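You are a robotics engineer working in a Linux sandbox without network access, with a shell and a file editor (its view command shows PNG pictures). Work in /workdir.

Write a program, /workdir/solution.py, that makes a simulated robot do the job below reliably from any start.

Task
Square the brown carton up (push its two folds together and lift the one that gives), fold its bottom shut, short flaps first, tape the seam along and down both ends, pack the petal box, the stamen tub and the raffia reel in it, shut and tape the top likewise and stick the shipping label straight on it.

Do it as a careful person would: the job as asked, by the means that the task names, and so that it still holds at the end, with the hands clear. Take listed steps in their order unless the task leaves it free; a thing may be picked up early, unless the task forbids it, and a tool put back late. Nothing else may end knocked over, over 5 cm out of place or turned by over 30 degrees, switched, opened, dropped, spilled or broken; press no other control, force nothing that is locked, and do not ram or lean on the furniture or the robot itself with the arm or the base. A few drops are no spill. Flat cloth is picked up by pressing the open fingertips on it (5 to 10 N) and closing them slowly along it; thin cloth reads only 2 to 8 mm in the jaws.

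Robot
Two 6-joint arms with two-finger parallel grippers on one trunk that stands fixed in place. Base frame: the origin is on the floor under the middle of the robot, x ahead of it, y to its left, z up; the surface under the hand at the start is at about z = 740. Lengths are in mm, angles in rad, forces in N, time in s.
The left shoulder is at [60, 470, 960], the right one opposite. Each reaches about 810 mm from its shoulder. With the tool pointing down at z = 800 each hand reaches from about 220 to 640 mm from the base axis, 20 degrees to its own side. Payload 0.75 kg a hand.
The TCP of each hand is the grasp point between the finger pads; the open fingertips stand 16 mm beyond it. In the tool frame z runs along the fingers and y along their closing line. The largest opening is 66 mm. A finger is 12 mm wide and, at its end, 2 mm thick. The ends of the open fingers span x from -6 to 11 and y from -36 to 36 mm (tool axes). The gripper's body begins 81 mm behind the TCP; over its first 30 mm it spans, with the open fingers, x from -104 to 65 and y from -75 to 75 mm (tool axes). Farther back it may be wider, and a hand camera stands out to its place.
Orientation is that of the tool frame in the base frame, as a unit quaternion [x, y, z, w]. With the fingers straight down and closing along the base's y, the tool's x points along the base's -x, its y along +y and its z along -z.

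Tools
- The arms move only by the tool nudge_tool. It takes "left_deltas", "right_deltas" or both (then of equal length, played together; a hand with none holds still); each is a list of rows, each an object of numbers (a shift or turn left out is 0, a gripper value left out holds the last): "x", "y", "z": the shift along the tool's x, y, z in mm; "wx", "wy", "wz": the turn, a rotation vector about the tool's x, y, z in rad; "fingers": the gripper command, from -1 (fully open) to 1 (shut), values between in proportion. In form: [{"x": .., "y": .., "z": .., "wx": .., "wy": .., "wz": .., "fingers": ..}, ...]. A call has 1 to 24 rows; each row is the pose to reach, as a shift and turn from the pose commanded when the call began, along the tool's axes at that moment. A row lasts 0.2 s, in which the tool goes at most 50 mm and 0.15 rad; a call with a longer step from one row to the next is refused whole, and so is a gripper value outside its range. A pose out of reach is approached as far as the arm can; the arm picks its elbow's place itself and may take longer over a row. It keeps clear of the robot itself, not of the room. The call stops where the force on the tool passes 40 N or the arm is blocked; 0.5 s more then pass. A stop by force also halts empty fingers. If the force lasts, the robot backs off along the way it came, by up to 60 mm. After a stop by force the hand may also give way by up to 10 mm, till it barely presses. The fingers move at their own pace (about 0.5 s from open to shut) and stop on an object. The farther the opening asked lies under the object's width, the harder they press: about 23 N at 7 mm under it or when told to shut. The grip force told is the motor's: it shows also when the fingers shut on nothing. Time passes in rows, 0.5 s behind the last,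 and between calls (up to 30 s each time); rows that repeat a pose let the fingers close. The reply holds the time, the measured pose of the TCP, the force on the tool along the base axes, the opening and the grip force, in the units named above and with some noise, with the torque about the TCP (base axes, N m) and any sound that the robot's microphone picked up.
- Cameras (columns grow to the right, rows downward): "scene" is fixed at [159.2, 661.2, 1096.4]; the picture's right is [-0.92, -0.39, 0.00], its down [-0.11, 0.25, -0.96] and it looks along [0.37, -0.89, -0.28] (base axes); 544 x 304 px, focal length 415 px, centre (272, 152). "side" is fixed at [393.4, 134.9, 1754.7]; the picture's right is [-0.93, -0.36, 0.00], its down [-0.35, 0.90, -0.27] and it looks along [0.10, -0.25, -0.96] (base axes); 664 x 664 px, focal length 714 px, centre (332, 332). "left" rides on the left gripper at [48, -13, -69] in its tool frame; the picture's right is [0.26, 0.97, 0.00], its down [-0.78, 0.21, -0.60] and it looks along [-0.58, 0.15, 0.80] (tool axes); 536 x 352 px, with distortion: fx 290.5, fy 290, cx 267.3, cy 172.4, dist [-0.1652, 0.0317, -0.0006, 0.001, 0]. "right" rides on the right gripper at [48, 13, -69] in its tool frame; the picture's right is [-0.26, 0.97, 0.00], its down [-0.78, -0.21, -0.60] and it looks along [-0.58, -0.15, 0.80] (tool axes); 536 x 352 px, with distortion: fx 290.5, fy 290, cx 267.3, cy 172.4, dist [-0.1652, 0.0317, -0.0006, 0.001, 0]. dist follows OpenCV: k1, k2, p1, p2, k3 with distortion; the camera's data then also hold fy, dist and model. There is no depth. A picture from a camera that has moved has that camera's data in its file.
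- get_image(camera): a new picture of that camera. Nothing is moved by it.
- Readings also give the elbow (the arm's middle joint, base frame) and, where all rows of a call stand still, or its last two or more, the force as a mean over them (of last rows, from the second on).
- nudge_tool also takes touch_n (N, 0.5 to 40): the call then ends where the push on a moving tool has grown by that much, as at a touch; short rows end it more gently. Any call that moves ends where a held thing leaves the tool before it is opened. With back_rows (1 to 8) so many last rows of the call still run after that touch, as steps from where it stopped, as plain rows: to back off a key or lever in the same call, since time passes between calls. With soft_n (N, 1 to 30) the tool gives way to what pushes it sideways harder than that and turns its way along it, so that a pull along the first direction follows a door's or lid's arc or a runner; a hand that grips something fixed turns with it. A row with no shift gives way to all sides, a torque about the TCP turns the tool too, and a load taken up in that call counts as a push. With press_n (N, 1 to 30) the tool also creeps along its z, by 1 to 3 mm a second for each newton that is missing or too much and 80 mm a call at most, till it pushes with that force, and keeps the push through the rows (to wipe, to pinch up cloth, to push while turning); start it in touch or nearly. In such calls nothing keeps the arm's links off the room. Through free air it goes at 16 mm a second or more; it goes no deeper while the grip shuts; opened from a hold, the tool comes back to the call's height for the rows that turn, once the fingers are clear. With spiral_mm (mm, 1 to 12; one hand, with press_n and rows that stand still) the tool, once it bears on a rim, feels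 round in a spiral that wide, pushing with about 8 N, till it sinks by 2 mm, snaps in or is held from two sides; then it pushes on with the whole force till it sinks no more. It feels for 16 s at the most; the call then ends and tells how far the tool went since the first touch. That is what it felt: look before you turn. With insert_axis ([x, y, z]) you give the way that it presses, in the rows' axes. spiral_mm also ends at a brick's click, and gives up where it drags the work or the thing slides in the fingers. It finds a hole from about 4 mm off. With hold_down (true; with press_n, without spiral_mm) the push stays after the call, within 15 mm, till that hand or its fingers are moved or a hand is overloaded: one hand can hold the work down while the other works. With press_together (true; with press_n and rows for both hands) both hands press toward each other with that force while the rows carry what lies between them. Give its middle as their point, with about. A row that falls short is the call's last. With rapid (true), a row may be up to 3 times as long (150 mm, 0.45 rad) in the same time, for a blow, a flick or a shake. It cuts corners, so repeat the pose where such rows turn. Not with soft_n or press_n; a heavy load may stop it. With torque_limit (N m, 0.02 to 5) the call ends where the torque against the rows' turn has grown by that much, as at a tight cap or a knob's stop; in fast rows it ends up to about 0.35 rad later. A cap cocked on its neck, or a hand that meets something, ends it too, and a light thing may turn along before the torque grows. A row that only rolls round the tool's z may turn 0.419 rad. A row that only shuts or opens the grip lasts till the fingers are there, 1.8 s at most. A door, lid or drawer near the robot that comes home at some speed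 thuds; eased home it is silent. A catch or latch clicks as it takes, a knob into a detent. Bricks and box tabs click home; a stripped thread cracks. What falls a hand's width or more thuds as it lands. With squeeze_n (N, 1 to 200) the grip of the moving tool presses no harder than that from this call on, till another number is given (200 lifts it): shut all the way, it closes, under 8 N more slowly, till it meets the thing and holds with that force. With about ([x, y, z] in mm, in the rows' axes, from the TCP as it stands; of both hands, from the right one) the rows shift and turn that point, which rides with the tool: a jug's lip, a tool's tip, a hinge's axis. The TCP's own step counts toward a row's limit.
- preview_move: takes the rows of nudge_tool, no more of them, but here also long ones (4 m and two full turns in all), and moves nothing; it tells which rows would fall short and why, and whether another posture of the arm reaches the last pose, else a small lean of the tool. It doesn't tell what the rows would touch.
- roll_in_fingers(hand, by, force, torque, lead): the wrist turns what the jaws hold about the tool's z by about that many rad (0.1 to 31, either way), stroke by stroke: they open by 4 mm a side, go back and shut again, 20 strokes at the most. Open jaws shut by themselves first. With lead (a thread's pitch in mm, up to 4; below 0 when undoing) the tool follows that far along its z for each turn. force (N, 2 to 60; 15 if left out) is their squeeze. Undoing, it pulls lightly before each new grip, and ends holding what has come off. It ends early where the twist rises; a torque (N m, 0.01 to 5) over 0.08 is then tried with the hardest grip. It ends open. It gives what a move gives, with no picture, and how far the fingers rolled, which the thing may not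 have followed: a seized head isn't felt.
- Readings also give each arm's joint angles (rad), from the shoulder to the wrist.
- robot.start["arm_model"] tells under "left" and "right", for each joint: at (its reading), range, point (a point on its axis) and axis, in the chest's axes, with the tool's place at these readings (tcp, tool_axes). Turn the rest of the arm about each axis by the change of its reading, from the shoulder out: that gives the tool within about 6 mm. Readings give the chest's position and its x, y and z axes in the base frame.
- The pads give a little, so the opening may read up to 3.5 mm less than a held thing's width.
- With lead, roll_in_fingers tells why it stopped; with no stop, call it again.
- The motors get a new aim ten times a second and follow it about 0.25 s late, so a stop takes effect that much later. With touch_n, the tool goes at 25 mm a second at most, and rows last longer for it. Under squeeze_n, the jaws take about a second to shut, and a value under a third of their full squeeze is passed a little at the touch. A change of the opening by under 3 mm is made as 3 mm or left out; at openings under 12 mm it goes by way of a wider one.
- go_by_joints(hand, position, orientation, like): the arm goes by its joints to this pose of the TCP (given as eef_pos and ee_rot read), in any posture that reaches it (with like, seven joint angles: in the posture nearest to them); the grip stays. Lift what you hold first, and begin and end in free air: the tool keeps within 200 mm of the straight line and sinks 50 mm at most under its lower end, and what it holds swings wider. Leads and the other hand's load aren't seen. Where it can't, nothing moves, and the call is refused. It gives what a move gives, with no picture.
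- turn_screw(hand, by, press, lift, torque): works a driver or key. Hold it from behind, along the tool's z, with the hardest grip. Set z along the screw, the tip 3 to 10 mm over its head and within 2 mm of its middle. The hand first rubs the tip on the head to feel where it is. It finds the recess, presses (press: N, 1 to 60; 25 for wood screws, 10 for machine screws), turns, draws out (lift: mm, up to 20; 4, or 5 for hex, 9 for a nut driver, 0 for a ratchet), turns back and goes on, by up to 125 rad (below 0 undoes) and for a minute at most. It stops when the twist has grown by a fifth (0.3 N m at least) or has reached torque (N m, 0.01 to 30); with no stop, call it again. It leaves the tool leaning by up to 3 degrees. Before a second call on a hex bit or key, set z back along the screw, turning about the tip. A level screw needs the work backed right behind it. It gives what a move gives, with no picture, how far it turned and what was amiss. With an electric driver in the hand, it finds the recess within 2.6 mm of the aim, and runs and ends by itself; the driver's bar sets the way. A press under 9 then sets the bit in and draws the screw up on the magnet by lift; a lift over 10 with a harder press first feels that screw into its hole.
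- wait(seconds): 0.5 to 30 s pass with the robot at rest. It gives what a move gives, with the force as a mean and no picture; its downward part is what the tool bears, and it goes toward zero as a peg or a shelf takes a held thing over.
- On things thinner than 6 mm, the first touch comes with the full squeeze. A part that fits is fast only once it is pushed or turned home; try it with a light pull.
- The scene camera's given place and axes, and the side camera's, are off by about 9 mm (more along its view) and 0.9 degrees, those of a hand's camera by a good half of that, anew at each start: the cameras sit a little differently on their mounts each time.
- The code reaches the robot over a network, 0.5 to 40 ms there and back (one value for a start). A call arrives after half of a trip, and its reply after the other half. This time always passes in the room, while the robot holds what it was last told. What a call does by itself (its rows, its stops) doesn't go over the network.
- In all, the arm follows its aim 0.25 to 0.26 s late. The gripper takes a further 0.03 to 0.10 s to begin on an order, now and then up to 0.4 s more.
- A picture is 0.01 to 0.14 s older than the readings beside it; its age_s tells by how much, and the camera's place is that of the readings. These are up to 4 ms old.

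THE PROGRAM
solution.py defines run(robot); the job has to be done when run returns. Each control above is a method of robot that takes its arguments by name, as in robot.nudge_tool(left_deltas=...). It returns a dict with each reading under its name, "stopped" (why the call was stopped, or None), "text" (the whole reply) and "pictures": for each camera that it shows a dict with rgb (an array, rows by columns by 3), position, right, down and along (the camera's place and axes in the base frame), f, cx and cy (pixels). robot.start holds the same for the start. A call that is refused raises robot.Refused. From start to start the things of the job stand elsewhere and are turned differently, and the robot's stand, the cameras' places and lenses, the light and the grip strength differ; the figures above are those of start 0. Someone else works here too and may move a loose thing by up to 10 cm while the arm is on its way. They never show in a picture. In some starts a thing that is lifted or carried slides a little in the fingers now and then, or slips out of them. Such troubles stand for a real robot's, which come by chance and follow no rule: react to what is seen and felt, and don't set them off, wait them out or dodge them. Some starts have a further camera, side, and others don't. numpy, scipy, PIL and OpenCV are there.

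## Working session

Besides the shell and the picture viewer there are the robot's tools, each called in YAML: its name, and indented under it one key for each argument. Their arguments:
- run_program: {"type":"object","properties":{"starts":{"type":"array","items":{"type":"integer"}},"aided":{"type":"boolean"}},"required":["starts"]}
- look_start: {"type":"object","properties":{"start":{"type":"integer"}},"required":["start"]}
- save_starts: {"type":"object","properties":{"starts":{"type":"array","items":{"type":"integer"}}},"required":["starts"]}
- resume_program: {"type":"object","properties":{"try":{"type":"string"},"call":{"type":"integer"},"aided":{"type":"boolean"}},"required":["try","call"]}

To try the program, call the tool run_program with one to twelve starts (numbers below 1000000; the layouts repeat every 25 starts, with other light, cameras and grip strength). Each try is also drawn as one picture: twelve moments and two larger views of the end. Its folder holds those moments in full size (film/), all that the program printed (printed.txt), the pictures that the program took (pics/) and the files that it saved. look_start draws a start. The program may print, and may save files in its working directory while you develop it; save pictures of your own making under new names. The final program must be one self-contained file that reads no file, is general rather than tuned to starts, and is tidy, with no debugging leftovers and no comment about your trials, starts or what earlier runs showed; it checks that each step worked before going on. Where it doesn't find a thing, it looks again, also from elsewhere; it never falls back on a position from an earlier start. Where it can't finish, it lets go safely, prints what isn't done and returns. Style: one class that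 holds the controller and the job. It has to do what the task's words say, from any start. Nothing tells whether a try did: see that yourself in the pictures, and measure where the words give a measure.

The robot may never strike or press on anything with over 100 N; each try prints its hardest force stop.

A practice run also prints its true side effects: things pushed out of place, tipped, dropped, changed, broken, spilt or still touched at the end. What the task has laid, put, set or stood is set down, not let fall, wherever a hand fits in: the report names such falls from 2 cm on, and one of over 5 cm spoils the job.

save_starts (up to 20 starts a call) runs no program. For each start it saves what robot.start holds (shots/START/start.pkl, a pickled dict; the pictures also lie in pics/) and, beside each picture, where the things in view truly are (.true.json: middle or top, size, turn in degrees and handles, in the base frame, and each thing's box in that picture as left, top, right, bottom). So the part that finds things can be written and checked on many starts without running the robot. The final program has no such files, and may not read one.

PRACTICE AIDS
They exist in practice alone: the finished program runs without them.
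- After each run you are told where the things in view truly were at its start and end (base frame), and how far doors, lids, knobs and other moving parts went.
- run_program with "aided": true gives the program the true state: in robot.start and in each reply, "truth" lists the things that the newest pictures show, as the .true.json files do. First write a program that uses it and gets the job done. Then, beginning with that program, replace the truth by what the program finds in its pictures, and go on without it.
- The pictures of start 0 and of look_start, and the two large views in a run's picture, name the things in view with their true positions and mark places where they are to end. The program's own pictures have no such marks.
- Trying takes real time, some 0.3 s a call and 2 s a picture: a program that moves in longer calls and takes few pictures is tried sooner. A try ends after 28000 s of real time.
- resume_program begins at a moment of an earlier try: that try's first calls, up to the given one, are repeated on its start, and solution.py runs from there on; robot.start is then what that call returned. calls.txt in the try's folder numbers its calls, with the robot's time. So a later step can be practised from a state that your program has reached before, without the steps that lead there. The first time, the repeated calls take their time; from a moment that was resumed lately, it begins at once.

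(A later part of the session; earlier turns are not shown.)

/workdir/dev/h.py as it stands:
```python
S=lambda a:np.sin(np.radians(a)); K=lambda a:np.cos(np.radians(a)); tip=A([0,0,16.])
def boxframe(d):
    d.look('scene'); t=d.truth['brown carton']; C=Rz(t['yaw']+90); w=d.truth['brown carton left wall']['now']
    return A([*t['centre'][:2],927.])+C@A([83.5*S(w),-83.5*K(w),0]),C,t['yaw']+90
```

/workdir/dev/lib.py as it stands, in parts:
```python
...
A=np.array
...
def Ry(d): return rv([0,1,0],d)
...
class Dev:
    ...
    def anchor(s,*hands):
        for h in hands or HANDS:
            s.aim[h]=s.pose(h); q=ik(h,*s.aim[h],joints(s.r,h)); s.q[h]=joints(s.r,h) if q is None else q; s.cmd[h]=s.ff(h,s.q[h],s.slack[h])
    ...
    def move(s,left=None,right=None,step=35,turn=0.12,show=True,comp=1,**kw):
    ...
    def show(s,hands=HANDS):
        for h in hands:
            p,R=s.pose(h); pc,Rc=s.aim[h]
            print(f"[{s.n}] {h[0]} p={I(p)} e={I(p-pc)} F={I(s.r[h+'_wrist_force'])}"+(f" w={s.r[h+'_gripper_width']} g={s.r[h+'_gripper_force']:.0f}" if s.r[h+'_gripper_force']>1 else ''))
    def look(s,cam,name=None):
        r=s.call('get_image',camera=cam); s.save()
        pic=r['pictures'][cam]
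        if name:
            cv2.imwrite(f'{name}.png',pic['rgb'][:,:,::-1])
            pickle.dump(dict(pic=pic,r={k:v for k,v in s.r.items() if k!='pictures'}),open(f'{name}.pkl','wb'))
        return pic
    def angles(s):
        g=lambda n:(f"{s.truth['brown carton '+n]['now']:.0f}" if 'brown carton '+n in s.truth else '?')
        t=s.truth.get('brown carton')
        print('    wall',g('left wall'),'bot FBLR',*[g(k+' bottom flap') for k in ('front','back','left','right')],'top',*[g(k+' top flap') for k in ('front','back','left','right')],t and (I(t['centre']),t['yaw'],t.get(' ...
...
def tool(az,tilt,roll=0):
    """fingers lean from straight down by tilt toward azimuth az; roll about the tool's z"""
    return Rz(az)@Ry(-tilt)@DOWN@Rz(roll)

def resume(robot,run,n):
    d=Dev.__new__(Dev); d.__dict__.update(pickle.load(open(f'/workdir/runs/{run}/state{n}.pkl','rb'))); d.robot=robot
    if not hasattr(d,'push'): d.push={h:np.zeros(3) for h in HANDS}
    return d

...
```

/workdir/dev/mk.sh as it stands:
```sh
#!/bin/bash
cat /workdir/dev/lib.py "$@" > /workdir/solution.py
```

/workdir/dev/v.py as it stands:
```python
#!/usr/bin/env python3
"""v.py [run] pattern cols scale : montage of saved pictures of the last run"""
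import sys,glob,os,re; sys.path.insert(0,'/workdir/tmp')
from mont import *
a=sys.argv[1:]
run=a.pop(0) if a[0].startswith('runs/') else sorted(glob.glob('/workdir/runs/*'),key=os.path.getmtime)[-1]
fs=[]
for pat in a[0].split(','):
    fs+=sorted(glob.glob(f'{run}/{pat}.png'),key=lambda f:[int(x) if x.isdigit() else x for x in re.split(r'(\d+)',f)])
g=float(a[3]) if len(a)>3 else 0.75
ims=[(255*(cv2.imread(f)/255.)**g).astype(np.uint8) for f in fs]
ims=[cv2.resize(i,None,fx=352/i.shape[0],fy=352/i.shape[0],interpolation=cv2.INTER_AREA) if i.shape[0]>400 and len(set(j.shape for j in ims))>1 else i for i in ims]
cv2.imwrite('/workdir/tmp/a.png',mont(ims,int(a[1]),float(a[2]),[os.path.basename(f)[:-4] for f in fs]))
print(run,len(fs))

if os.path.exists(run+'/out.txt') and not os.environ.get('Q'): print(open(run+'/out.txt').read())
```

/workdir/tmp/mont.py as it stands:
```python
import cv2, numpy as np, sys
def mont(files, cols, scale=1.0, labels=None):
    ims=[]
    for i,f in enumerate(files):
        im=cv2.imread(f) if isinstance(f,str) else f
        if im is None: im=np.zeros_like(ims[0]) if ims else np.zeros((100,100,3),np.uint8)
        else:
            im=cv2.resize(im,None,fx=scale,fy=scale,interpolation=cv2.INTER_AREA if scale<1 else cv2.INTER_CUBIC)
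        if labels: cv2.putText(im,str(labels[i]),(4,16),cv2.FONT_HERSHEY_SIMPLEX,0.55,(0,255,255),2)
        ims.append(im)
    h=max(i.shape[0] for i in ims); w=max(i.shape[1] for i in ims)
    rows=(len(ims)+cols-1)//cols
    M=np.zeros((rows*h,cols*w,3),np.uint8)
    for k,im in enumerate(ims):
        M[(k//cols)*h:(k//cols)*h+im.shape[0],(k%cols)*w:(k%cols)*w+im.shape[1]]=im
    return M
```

View /workdir/tmp/a.png

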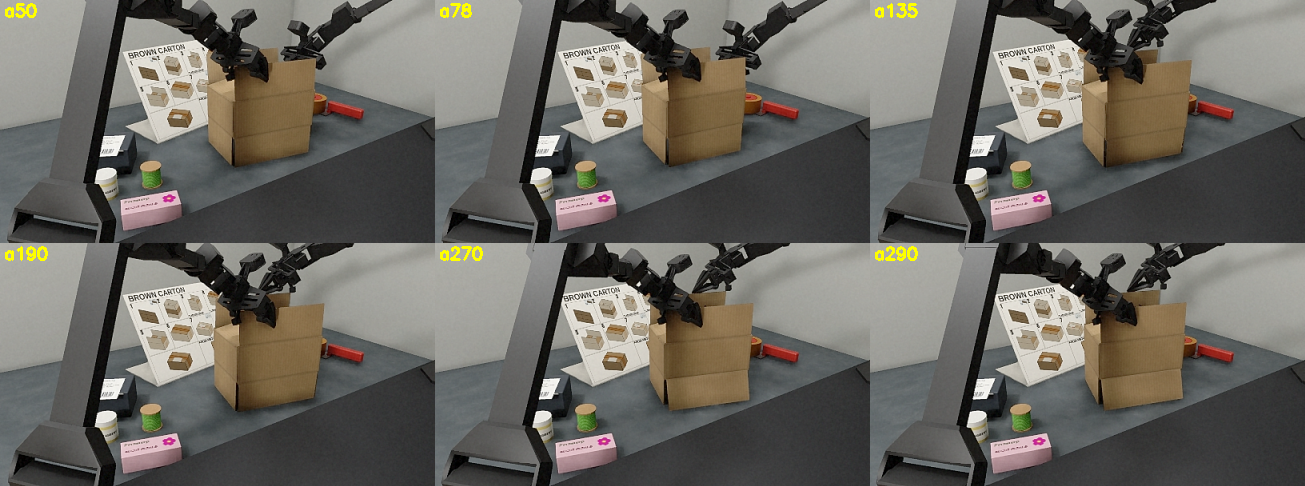

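```bash
cd /workdir
cat > dev/e23.py <<'EOF'
def run(robot):
    d=resume(robot,'038_start9',155)
    c,C,th=boxframe(d); d.push['right']=A([0,0,-6.])
    RL=C.T@tool(th-90,55); H=c+C@A([-85,0,0])
    def N(a,r=64,y=88,back=0,g=1): R=C@Ry(a)@RL; return (H+C@A([r*S(a),y,r*K(a)])-R[:,2]*back,R,g)
    d.move(left=[(None,None,-0.3)]*3+[N(-9,g=-0.3)],step=15); d.move(left=[(None,None,1)]*4)
    for a in (15,30,45,55):
        d.push['left']=A([0,0,-5.]); d.move(left=N(a),step=6); d.look('scene',f'a{a}'); d.angles()
    d.push['right']*=0; p=d.aim['right'][0]; d.move(right=(p+C@A([0,-40,50]),None)); c,C,th=boxframe(d); d.angles()
    RR=tool(th+90,45)
    def F(u,v): return (c+C@A([87-u,-45,v])-RR@tip,RR,1)
    d.move(right=[(p+C@A([0,-60,130]),None),F(-45,130),F(-40,68)]); d.anchor('right')
    for b in (-5,15,35,55,75,90):
        d.push['right']=0.25*np.radians(max(b,0))/60*1e3*C@A([-K(b),0,-S(b)]); r=66-b/9
        d.move(right=F(r*S(b),r*K(b)),step=8); d.look('scene',f'a{100+b}'); d.angles()
    d.push['right']=A([0,0,-16.]); d.move(right=[(None,None)]*2); d.look('scene','a200'); d.angles()
EOF
dev/mk.sh dev/h.py dev/e23.py; python3 dev/mock.py 038 155
```

```text
mock ok
```

resume_program:
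  try: "038_start9"
  call: 155
  aided: true

```text
start 9: the program ran to its end; ended at 233 s after 28 calls; force stops 0; side effects: carton back bottom is still touched; carton front bottom is still touched; picture: runs/040_start9/film.png
truly, at the start (base frame, mm): brown carton middle [433.0, -36.0, 742.0], turned -104.0 degrees; petal box middle [319.0, 286.0, 760.0], turned -106.0 degrees; brown carton inside top [390.0, -25.0, 828.0], turned -104.0 degrees; stamen tub middle [453.0, 343.0, 769.0], turned -90.0 degrees; raffia reel middle [442.0, 235.0, 765.0], turned -84.0 degrees; shipping label middle [560.0, 308.0, 815.0], turned -118.0 degrees; brown carton left bottom flap middle [354.0, 19.0, 749.0], turned to 0.0 degrees (shut 90.0, open 0.0); brown carton front bottom flap middle [342.0, -14.0, 742.0], turned to 0.0 degrees (shut 90.0, open 0.0); brown carton left wall middle [441.0, -2.0, 749.0], turned to 2.0 degrees (shut 90.0, open 0.0); brown carton back bottom flap middle [302.0, -179.0, 752.0], turned to 0.0 degrees (shut 90.0, open 0.0); brown carton back wall middle [393.0, -201.0, 752.0], turned to 178.0 degrees (shut 90.0, open 0.0); brown carton left top flap middle [529.0, -23.0, 749.0], turned to 0.0 degrees (shut 90.0, open 0.0); brown carton front top flap middle [524.0, -58.0, 742.0], turned to 0.0 degrees (shut 90.0, open 0.0); brown carton back top flap middle [484.0, -223.0, 752.0], turned to 0.0 degrees (shut 90.0, open 0.0); label feeder middle [583.0, 296.0, 777.0], turned -118.0 degrees; carton leaflet middle [776.0, -47.0, 873.0], turned -77.0 degrees
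truly, at the end (base frame, mm): brown carton middle [316.0, -119.0, 878.0], turned -85.0 degrees; petal box middle [319.0, 286.0, 760.0], turned -106.0 degrees; brown carton inside top [403.0, -112.0, 923.0], turned -85.0 degrees; stamen tub middle [453.0, 343.0, 769.0], turned -90.0 degrees; raffia reel middle [440.0, 237.0, 765.0], turned -85.0 degrees; shipping label middle [560.0, 308.0, 815.0], turned -118.0 degrees; brown carton left bottom flap middle [397.0, -31.0, 927.0], turned to 88.8 degrees (shut 90.0, open 0.0); brown carton back bottom flap middle [451.0, -104.0, 949.0], turned to 62.5 degrees (shut 90.0, open 0.0); brown carton right bottom flap middle [409.0, -188.0, 925.0], turned to 88.6 degrees (shut 90.0, open 0.0); brown carton left wall middle [392.0, 12.0, 880.0], turned to 91.3 degrees (shut 90.0, open 0.0); brown carton front bottom flap middle [352.0, -117.0, 953.0], turned to 56.2 degrees (shut 90.0, open 0.0); brown carton back wall middle [489.0, -99.0, 878.0], turned to 88.7 degrees (shut 90.0, open 0.0); brown carton right wall middle [414.0, -230.0, 876.0], turned to 91.3 degrees (shut 90.0, open 0.0); brown carton left top flap middle [391.0, 14.0, 790.0], turned to 0.0 degrees (shut 90.0, open 0.0); brown carton back top flap middle [486.0, -98.0, 784.0], turned to 2.9 degrees (shut 90.0, open 0.0); brown carton front top flap middle [317.0, -117.0, 785.0], turned to 1.3 degrees (shut 90.0, open 0.0)
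truly, parts that move: brown carton left bottom flap turns from 90 (shut) to 0 (open) degrees: 0 at the start, 0 to 88.8 on the way, 88.8 at the end; brown carton front bottom flap turns from 90 (shut) to 0 (open) degrees: 0 at the start, -8.5 to 56.2 on the way, 56.2 at the end; brown carton left wall turns from 90 (shut) to 0 (open) degrees: 2 at the start, 2 to 92.3 on the way, 91.3 at the end; brown carton back bottom flap turns from 90 (shut) to 0 (open) degrees: 0 at the start, -9.5 to 62.5 on the way, 62.5 at the end; brown carton back wall turns from 90 (shut) to 0 (open) degrees: 178 at the start, 87.7 to 178 on the way, 88.7 at the end; brown carton left top flap turns from 90 (shut) to 0 (open) degrees: 0 at the start, 0 to 0 on the way, 0 at the end; brown carton front top flap turns from 90 (shut) to 0 (open) degrees: 0 at the start, 0 to 2.5 on the way, 1.3 at the end; brown carton back top flap turns from 90 (shut) to 0 (open) degrees: 0 at the start, 0 to 10 on the way, 2.9 at the end
```

```bash
cd /workdir && python3 dev/v.py 'a55,a135,a200' 3 0.8 | cut -c1-250 
```

```text
/workdir/runs/040_start9 3
[157] l p=289,-34,987 e=1,1,-3 F=3,-7,-2
[158] l p=289,-33,987 e=1,2,-3 F=3,-7,0 w=2.6 g=24
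[159] l p=313,-31,983 e=-2,0,-6 F=-6,5,1 w=2.6 g=24
    wall 92 bot FBLR 16 -10 79 95 top 1 2 0 1 ('314,-125,878', -82.0, 91)
[161] l p=329,-30,979 e=-1,0,-3 F=-6,4,2 w=3.8 g=23
    wall 92 bot FBLR 24 -10 79 95 top 1 5 0 1 ('320,-125,881', -82.0, 92)
[163] l p=345,-27,979 e=2,1,7 F=-6,4,9 w=9.9 g=24
    wall 92 bot FBLR 28 -10 80 95 top 1 10 0 1 ('331,-122,885', -83.0, 93)
[165] l p=349,-26,960 e=-2,2,-3 F=-7,6,3 w=3.8 g=23
    wall 92 bot FBLR 51 -10 86 95 top 1 5 0 1 ('320,-122,881', -84.0, 91)
[167] r p=445,-227,975 e=2,0,-3 F=0,1,-4 w=0.0 g=19
    wall 92 bot FBLR 52 -10 86 89 top 1 3 0 1 ('319,-122,882', -83.0, 92)
[169] r p=534,-150,1012 e=-1,-1,6 F=8,2,2 w=0.0 g=19
[170] r p=505,-154,1001 e=4,0,-3 F=14,4,3 w=0.0 g=19
    wall 92 bot FBLR 54 1 86 89 top 1 2 0 1 ('318,-121,882', -84.0, 92)
[172] r p=483,-158,1000 e=5,-2,0 F=13,0,5 w=0.0 g=18
    wall 92 bot FBLR 55 15 86 89 top 1 2 0 1 ('317,-121,882', -84.0, 91)
[174] r p=462,-160,991 e=3,-1,2 F=10,0,7 w=0.0 g=18
    wall 91 bot FBLR 56 30 87 88 top 1 3 0 1 ('317,-120,881', -84.0, 91)
[176] r p=448,-159,973 e=2,1,1 F=13,3,8 w=0.0 g=19
    wall 91 bot FBLR 56 45 88 88 top 1 3 0 1 ('317,-120,880', -84.0, 91)
[178] r p=442,-159,957 e=3,2,4 F=7,1,12 w=0.0 g=19
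    wall 91 bot FBLR 56 61 89 88 top 1 3 0 1 ('317,-120,880', -84.0, 91)
[180] r p=445,-157,953 e=6,4,15 F=6,0,20 w=0.0 g=19
    wall 91 bot FBLR 56 62 89 89 top 1 3 0 1 ('316,-119,879', -85.0, 90)
[182] r p=445,-156,953 e=6,5,15 F=8,1,29 w=0.0 g=19
    wall 91 bot FBLR 56 62 89 89 top 1 3 0 1 ('316,-119,878', -85.0, 90)
```

View /workdir/tmp/a.png

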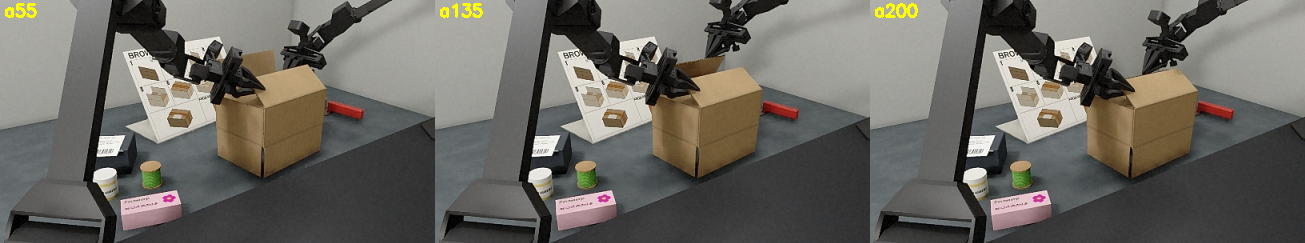

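```bash
cd /workdir
cat > dev/e24.py <<'EOF'
def run(robot):
    d=resume(robot,'040_start9',177)
    p,R=d.aim['left']; d.push['left']*=0
    d.move(left=[(None,None,0.4)]*3+[(p-R[:,2]*60,None)],step=15); c,C,th=boxframe(d); d.angles()
    RR=tool(th+90,45)
    def F(u,v): return (c+C@A([87-u,-60,v])-RR@tip,RR,1)
    for b in (70,90):
        d.push['right']=0.25*np.radians(max(b,0))/60*1e3*C@A([-K(b),0,-S(b)]); r=58
        d.move(right=F(r*S(b),r*K(b)),step=8); d.look('scene',f'a{100+b}'); d.angles()
    d.push['right']=A([0,0,-14.]); d.move(right=[(None,None)]*2); c,C,th=boxframe(d); d.angles()
    RL=tool(th-50,50); sg=-np.sign((C.T@RL)[0,1])
    def N(u,v): return (c+C@A([-86+u,-10,v+2])-RL@A([0,sg*34,16]),RL,-1)
    d.move(left=[(d.aim['left'][0]+[-20,0,60],None),N(5,110),N(15,68)]); d.anchor('left')
    for a in (35,55,75,90):
        d.push['left']=0.25*np.radians(a)/60*1e3*C@A([K(a),0,-S(a)])
        d.move(left=N(60*S(a),60*K(a)),step=6); d.look('scene',f'a{200+a}'); d.angles()
    d.push['left']=A([0,0,-18.]); d.move(left=[(None,None)]*2); d.push['right']*=0
    d.move(right=(d.aim['right'][0]+[0,-60,100],None),step=15); d.look('scene','a300'); d.angles(); d.show()
    d.move(right=(c+A([20,-190,130]),tool(90,10))); d.look('right','a301'); d.look('left','a302')
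EOF
dev/mk.sh dev/h.py dev/e24.py; python3 dev/mock.py 040 177
```

```text
mock ok
```

resume_program:
  try: "040_start9"
  call: 177
  aided: true

```text
start 9: the program ran to its end; ended at 249 s after 23 calls; force stops 0; side effects: carton left bottom is still touched; carton front bottom is still touched; picture: runs/041_start9/film.png
truly, at the start (base frame, mm): brown carton middle [433.0, -36.0, 742.0], turned -104.0 degrees; petal box middle [319.0, 286.0, 760.0], turned -106.0 degrees; brown carton inside top [390.0, -25.0, 828.0], turned -104.0 degrees; stamen tub middle [453.0, 343.0, 769.0], turned -90.0 degrees; raffia reel middle [442.0, 235.0, 765.0], turned -84.0 degrees; shipping label middle [560.0, 308.0, 815.0], turned -118.0 degrees; brown carton left bottom flap middle [354.0, 19.0, 749.0], turned to 0.0 degrees (shut 90.0, open 0.0); brown carton front bottom flap middle [342.0, -14.0, 742.0], turned to 0.0 degrees (shut 90.0, open 0.0); brown carton left wall middle [441.0, -2.0, 749.0], turned to 2.0 degrees (shut 90.0, open 0.0); brown carton back bottom flap middle [302.0, -179.0, 752.0], turned to 0.0 degrees (shut 90.0, open 0.0); brown carton back wall middle [393.0, -201.0, 752.0], turned to 178.0 degrees (shut 90.0, open 0.0); brown carton left top flap middle [529.0, -23.0, 749.0], turned to 0.0 degrees (shut 90.0, open 0.0); brown carton front top flap middle [524.0, -58.0, 742.0], turned to 0.0 degrees (shut 90.0, open 0.0); brown carton back top flap middle [484.0, -223.0, 752.0], turned to 0.0 degrees (shut 90.0, open 0.0); label feeder middle [583.0, 296.0, 777.0], turned -118.0 degrees; carton leaflet middle [776.0, -47.0, 873.0], turned -77.0 degrees
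truly, at the end (base frame, mm): brown carton middle [275.0, -37.0, 876.0], turned -117.0 degrees; petal box middle [319.0, 286.0, 760.0], turned -106.0 degrees; brown carton inside top [352.0, -77.0, 921.0], turned -117.0 degrees; stamen tub middle [453.0, 343.0, 769.0], turned -90.0 degrees; raffia reel middle [440.0, 237.0, 765.0], turned -85.0 degrees; shipping label middle [560.0, 308.0, 815.0], turned -118.0 degrees; brown carton left bottom flap middle [388.0, -7.0, 920.0], turned to 93.9 degrees (shut 90.0, open 0.0); brown carton front bottom flap middle [313.0, -57.0, 927.0], turned to 90.3 degrees (shut 90.0, open 0.0); brown carton back bottom flap middle [416.0, -111.0, 968.0], turned to 19.2 degrees (shut 90.0, open 0.0); brown carton left wall middle [408.0, 31.0, 876.0], turned to 89.6 degrees (shut 90.0, open 0.0); brown carton back wall middle [429.0, -117.0, 876.0], turned to 90.4 degrees (shut 90.0, open 0.0); brown carton right bottom flap middle [316.0, -147.0, 923.0], turned to 90.0 degrees (shut 90.0, open 0.0); brown carton right wall middle [297.0, -186.0, 876.0], turned to 89.6 degrees (shut 90.0, open 0.0); brown carton left top flap middle [408.0, 31.0, 786.0], turned to 0.0 degrees (shut 90.0, open 0.0); brown carton back top flap middle [430.0, -118.0, 783.0], turned to -1.7 degrees (shut 90.0, open 0.0); brown carton front top flap middle [278.0, -39.0, 783.0], turned to 4.9 degrees (shut 90.0, open 0.0)
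truly, parts that move: brown carton left bottom flap turns from 90 (shut) to 0 (open) degrees: 0 at the start, 0 to 94.6 on the way, 93.9 at the end; brown carton front bottom flap turns from 90 (shut) to 0 (open) degrees: 0 at the start, -8.5 to 90.3 on the way, 90.3 at the end; brown carton left wall turns from 90 (shut) to 0 (open) degrees: 2 at the start, 2 to 92.3 on the way, 89.6 at the end; brown carton back bottom flap turns from 90 (shut) to 0 (open) degrees: 0 at the start, -9.5 to 45.1 on the way, 19.2 at the end; brown carton back wall turns from 90 (shut) to 0 (open) degrees: 178 at the start, 87.7 to 178 on the way, 90.4 at the end; brown carton left top flap turns from 90 (shut) to 0 (open) degrees: 0 at the start, 0 to 0 on the way, 0 at the end; brown carton front top flap turns from 90 (shut) to 0 (open) degrees: 0 at the start, 0 to 4.9 on the way, 4.9 at the end; brown carton back top flap turns from 90 (shut) to 0 (open) degrees: 0 at the start, -6 to 10 on the way, -1.7 at the end
```

```bash
cd /workdir && python3 dev/v.py 'a190,a255,a290,a30*' 3 0.8 | cut -c1-250 
```

```text
/workdir/runs/041_start9 6
[178] l p=372,26,981 e=0,1,-2 F=6,-6,-2
    wall 89 bot FBLR 30 19 86 84 top 1 -0 0 1 ('313,-60,876', -107.0, 90)
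[180] r p=406,-164,952 e=3,-1,-6 F=10,1,4 w=0.0 g=18
    wall 90 bot FBLR 31 23 86 84 top 1 -2 0 1 ('294,-41,876', -120.0, 90)
[182] r p=404,-164,936 e=4,-2,-2 F=4,-3,14 w=0.0 g=19
    wall 90 bot FBLR 33 28 86 85 top 1 -6 0 1 ('291,-37,877', -121.0, 90)
[184] r p=403,-164,935 e=4,-2,-3 F=6,-2,18 w=0.0 g=19
    wall 90 bot FBLR 33 28 86 85 top 1 -6 0 1 ('291,-36,877', -121.0, 90)
[186] l p=330,-34,1007 e=2,0,0 F=0,-2,3
[187] l p=346,-41,991 e=2,3,2 F=-7,10,3
    wall 90 bot FBLR 46 33 87 87 top 3 0 0 0 ('274,-41,878', -116.0, 90)
[189] l p=358,-49,975 e=0,3,1 F=-7,9,4
    wall 90 bot FBLR 63 33 88 88 top 3 0 0 0 ('275,-42,878', -116.0, 90)
[191] l p=365,-54,956 e=0,3,1 F=-6,5,5
    wall 90 bot FBLR 82 33 89 89 top 3 0 0 0 ('275,-42,878', -116.0, 90)
[193] l p=366,-56,945 e=-1,1,6 F=-1,1,11
    wall 90 bot FBLR 90 33 94 90 top 4 -0 0 0 ('273,-40,878', -116.0, 90)
[195] l p=366,-56,944 e=-1,2,4 F=3,-2,20
[196] r p=402,-221,1032 e=2,1,-7 F=0,0,-4 w=0.0 g=19
    wall 90 bot FBLR 90 19 94 90 top 5 -2 0 0 ('275,-37,876', -117.0, 90)
[197] l p=366,-55,941 e=0,2,2 F=3,0,20
[197] r p=402,-221,1032 e=2,1,-7 F=0,0,-4 w=0.0 g=19
[198] r p=385,-269,1050 e=3,0,-7 F=-7,-4,-4 w=0.0 g=18
```

View /workdir/tmp/a.png

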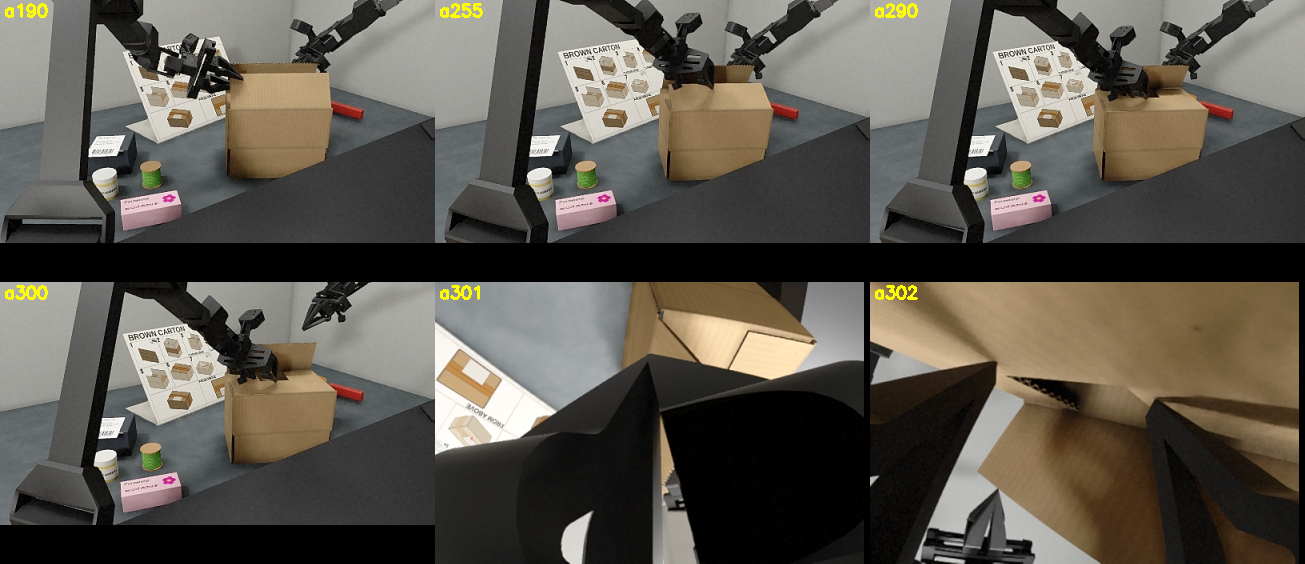

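```bash
cd /workdir
cat > dev/e24.py <<'EOF'
def run(robot):
    d=resume(robot,'040_start9',168)
    c,C,th=boxframe(d); p=d.aim['right'][0]
    RL=C.T@tool(th-90,55); H=c+C@A([-88,0,0])
    def N(a,r=64,y=88,back=0,g=1): R=C@Ry(a)@RL; return (H+C@A([r*S(a),y,r*K(a)])-R[:,2]*back,R,g)
    d.move(left=[N(40),N(22)],step=8); c,C,th=boxframe(d); d.angles()
    RR=tool(th+90,45)
    def F(u,v): return (c+C@A([87-u,-60,v])-RR@tip,RR,1)
    d.move(right=[(p+C@A([0,-20,80]),None),F(-45,130),F(-40,68)]); d.anchor('right')
    for b in (-5,25,55,75,90):
        d.push['right']=0.25*np.radians(max(b,0))/60*1e3*C@A([-K(b),0,-S(b)]); r=66-b/9
        d.move(right=F(r*S(b),r*K(b)),step=8); d.look('scene',f'a{100+b}'); d.angles()
    d.push['right']=A([0,0,-15.]); d.move(right=[(None,None)]*2)
    p,R=d.aim['left']; d.push['left']*=0
    d.move(left=[(None,None,0.2)]*3+[(p-R[:,2]*60,None)],step=15); c,C,th=boxframe(d); d.angles()
    RL=tool(th-50,50); sg=-np.sign((C.T@RL)[0,1])
    def N(u,v): return (c+C@A([-86+u,-25,v+2])-RL@A([0,sg*34,16]),RL,-1)
    d.move(left=[(d.aim['left'][0]+[-20,0,60],None),N(5,110),N(10,68)]); d.anchor('left')
    for a in (35,55,75,90):
        d.push['left']=0.25*np.radians(a)/60*1e3*C@A([K(a),0,-S(a)])
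        d.move(left=N(60*S(a),60*K(a)),step=6); d.look('scene',f'a{200+a}'); d.angles()
    d.push['left']=A([0,0,-18.]); d.move(left=[(None,None)]*2); d.push['right']*=0
    d.move(right=(d.aim['right'][0]+[0,-60,100],None),step=15); d.look('scene','a300'); d.angles(); d.show()
    d.move(right=(c+A([20,-190,130]),tool(90,10),-1)); d.look('right','a301'); d.look('left','a302')
EOF
dev/mk.sh dev/h.py dev/e24.py; python3 dev/mock.py 040 168
```

```text
mock ok
```

resume_program:
  try: "040_start9"
  call: 168
  aided: true

```text
start 9: the program ran to its end; ended at 250 s after 32 calls; force stops 0; side effects: carton back bottom is still touched; carton front bottom is still touched; picture: runs/042_start9/film.png
truly, at the start (base frame, mm): brown carton middle [433.0, -36.0, 742.0], turned -104.0 degrees; petal box middle [319.0, 286.0, 760.0], turned -106.0 degrees; brown carton inside top [390.0, -25.0, 828.0], turned -104.0 degrees; stamen tub middle [453.0, 343.0, 769.0], turned -90.0 degrees; raffia reel middle [442.0, 235.0, 765.0], turned -84.0 degrees; shipping label middle [560.0, 308.0, 815.0], turned -118.0 degrees; brown carton left bottom flap middle [354.0, 19.0, 749.0], turned to 0.0 degrees (shut 90.0, open 0.0); brown carton front bottom flap middle [342.0, -14.0, 742.0], turned to 0.0 degrees (shut 90.0, open 0.0); brown carton left wall middle [441.0, -2.0, 749.0], turned to 2.0 degrees (shut 90.0, open 0.0); brown carton back bottom flap middle [302.0, -179.0, 752.0], turned to 0.0 degrees (shut 90.0, open 0.0); brown carton back wall middle [393.0, -201.0, 752.0], turned to 178.0 degrees (shut 90.0, open 0.0); brown carton left top flap middle [529.0, -23.0, 749.0], turned to 0.0 degrees (shut 90.0, open 0.0); brown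 carton front top flap middle [524.0, -58.0, 742.0], turned to 0.0 degrees (shut 90.0, open 0.0); brown carton back top flap middle [484.0, -223.0, 752.0], turned to 0.0 degrees (shut 90.0, open 0.0); label feeder middle [583.0, 296.0, 777.0], turned -118.0 degrees; carton leaflet middle [776.0, -47.0, 873.0], turned -77.0 degrees
truly, at the end (base frame, mm): brown carton middle [317.0, -120.0, 876.0], turned -85.0 degrees; petal box middle [319.0, 286.0, 760.0], turned -106.0 degrees; brown carton inside top [404.0, -111.0, 921.0], turned -85.0 degrees; stamen tub middle [453.0, 343.0, 769.0], turned -90.0 degrees; raffia reel middle [440.0, 237.0, 765.0], turned -85.0 degrees; shipping label middle [560.0, 308.0, 815.0], turned -118.0 degrees; brown carton front bottom flap middle [360.0, -116.0, 929.0], turned to 87.6 degrees (shut 90.0, open 0.0); brown carton back bottom flap middle [447.0, -106.0, 927.0], turned to 90.3 degrees (shut 90.0, open 0.0); brown carton left bottom flap middle [397.0, -33.0, 923.0], turned to 90.0 degrees (shut 90.0, open 0.0); brown carton right bottom flap middle [411.0, -189.0, 923.0], turned to 90.0 degrees (shut 90.0, open 0.0); brown carton back wall middle [490.0, -102.0, 876.0], turned to 89.7 degrees (shut 90.0, open 0.0); brown carton left wall middle [392.0, 10.0, 876.0], turned to 90.3 degrees (shut 90.0, open 0.0); brown carton right wall middle [415.0, -232.0, 876.0], turned to 90.3 degrees (shut 90.0, open 0.0); brown carton front top flap middle [314.0, -120.0, 783.0], turned to -3.9 degrees (shut 90.0, open 0.0); brown carton back top flap middle [487.0, -103.0, 783.0], turned to 4.7 degrees (shut 90.0, open 0.0); brown carton left top flap middle [392.0, 10.0, 786.0], turned to 0.0 degrees (shut 90.0, open 0.0)
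truly, parts that move: brown carton left bottom flap turns from 90 (shut) to 0 (open) degrees: 0 at the start, 0 to 90 on the way, 90 at the end; brown carton front bottom flap turns from 90 (shut) to 0 (open) degrees: 0 at the start, -8.5 to 87.6 on the way, 87.6 at the end; brown carton left wall turns from 90 (shut) to 0 (open) degrees: 2 at the start, 2 to 92.3 on the way, 90.3 at the end; brown carton back bottom flap turns from 90 (shut) to 0 (open) degrees: 0 at the start, -9.5 to 90.3 on the way, 90.3 at the end; brown carton back wall turns from 90 (shut) to 0 (open) degrees: 178 at the start, 87.7 to 178 on the way, 89.7 at the end; brown carton left top flap turns from 90 (shut) to 0 (open) degrees: 0 at the start, 0 to 0 on the way, 0 at the end; brown carton front top flap turns from 90 (shut) to 0 (open) degrees: 0 at the start, -4.7 to 7.4 on the way, -3.9 at the end; brown carton back top flap turns from 90 (shut) to 0 (open) degrees: 0 at the start, -3 to 10 on the way, 4.7 at the end
```

```bash
cd /workdir && python3 dev/v.py 'a190,a255,a290,a30*' 3 0.8 | cut -c1-250 
```

```text
/workdir/runs/042_start9 6
[170] l p=324,-29,979 e=-3,1,-7 F=5,-6,0 w=2.6 g=24
    wall 91 bot FBLR 27 -10 82 87 top 1 2 0 1 ('315,-122,878', -84.0, 90)
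[172] r p=531,-170,1016 e=0,-1,10 F=6,1,2 w=0.0 g=18
[173] r p=500,-173,998 e=2,0,-6 F=12,2,4 w=0.0 g=19
    wall 91 bot FBLR 27 4 82 86 top 1 2 0 1 ('314,-122,878', -84.0, 90)
[175] r p=472,-180,995 e=7,-4,0 F=17,-1,8 w=0.0 g=19
    wall 90 bot FBLR 26 18 83 85 top 6 -1 0 1 ('309,-122,878', -85.0, 90)
[177] r p=455,-184,991 e=12,-5,18 F=15,-4,20 w=0.0 g=19
    wall 90 bot FBLR 26 28 84 84 top 7 -3 0 1 ('306,-122,877', -85.0, 90)
[179] r p=438,-178,953 e=2,1,0 F=4,0,10 w=0.0 g=20
    wall 91 bot FBLR 26 63 89 88 top 2 -3 0 1 ('307,-122,878', -85.0, 90)
[181] r p=436,-178,934 e=0,1,-5 F=3,1,11 w=0.0 g=19
    wall 90 bot FBLR 26 90 90 90 top 1 -1 0 1 ('309,-121,878', -85.0, 90)
[183] r p=436,-177,933 e=0,2,-5 F=5,0,20 w=0.0 g=19
[184] l p=335,21,1017 e=1,0,-2 F=4,-6,0
    wall 90 bot FBLR 25 90 90 90 top 1 -0 0 1 ('310,-120,876', -85.0, 90)
[186] l p=336,-111,1009 e=1,0,2 F=1,-2,3
[187] l p=360,-106,992 e=1,2,3 F=-4,4,5
    wall 90 bot FBLR 41 90 90 90 top -1 2 0 1 ('313,-120,876', -85.0, 90)
[189] l p=374,-106,980 e=0,2,7 F=-3,1,8
    wall 90 bot FBLR 55 90 90 90 top -5 6 0 1 ('318,-120,876', -85.0, 90)
[191] l p=384,-105,956 e=1,2,2 F=0,-1,7
    wall 90 bot FBLR 82 90 90 90 top -4 5 0 1 ('318,-120,876', -85.0, 90)
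[193] l p=386,-109,953 e=1,-2,14 F=0,-3,14
    wall 90 bot FBLR 86 90 90 90 top -4 5 0 1 ('318,-120,876', -85.0, 90)
[195] l p=386,-109,953 e=1,-2,13 F=2,-4,22
[196] r p=438,-238,1028 e=1,1,-10 F=0,0,-4 w=0.0 g=19
    wall 90 bot FBLR 88 90 90 90 top -4 5 0 1 ('317,-120,876', -85.0, 90)
[197] l p=386,-108,953 e=1,-1,13 F=1,-2,24
[197] r p=438,-238,1028 e=1,1,-10 F=0,0,-4 w=0.0 g=19
[198] r p=415,-301,1046 e=2,1,-11 F=1,-1,-4
```

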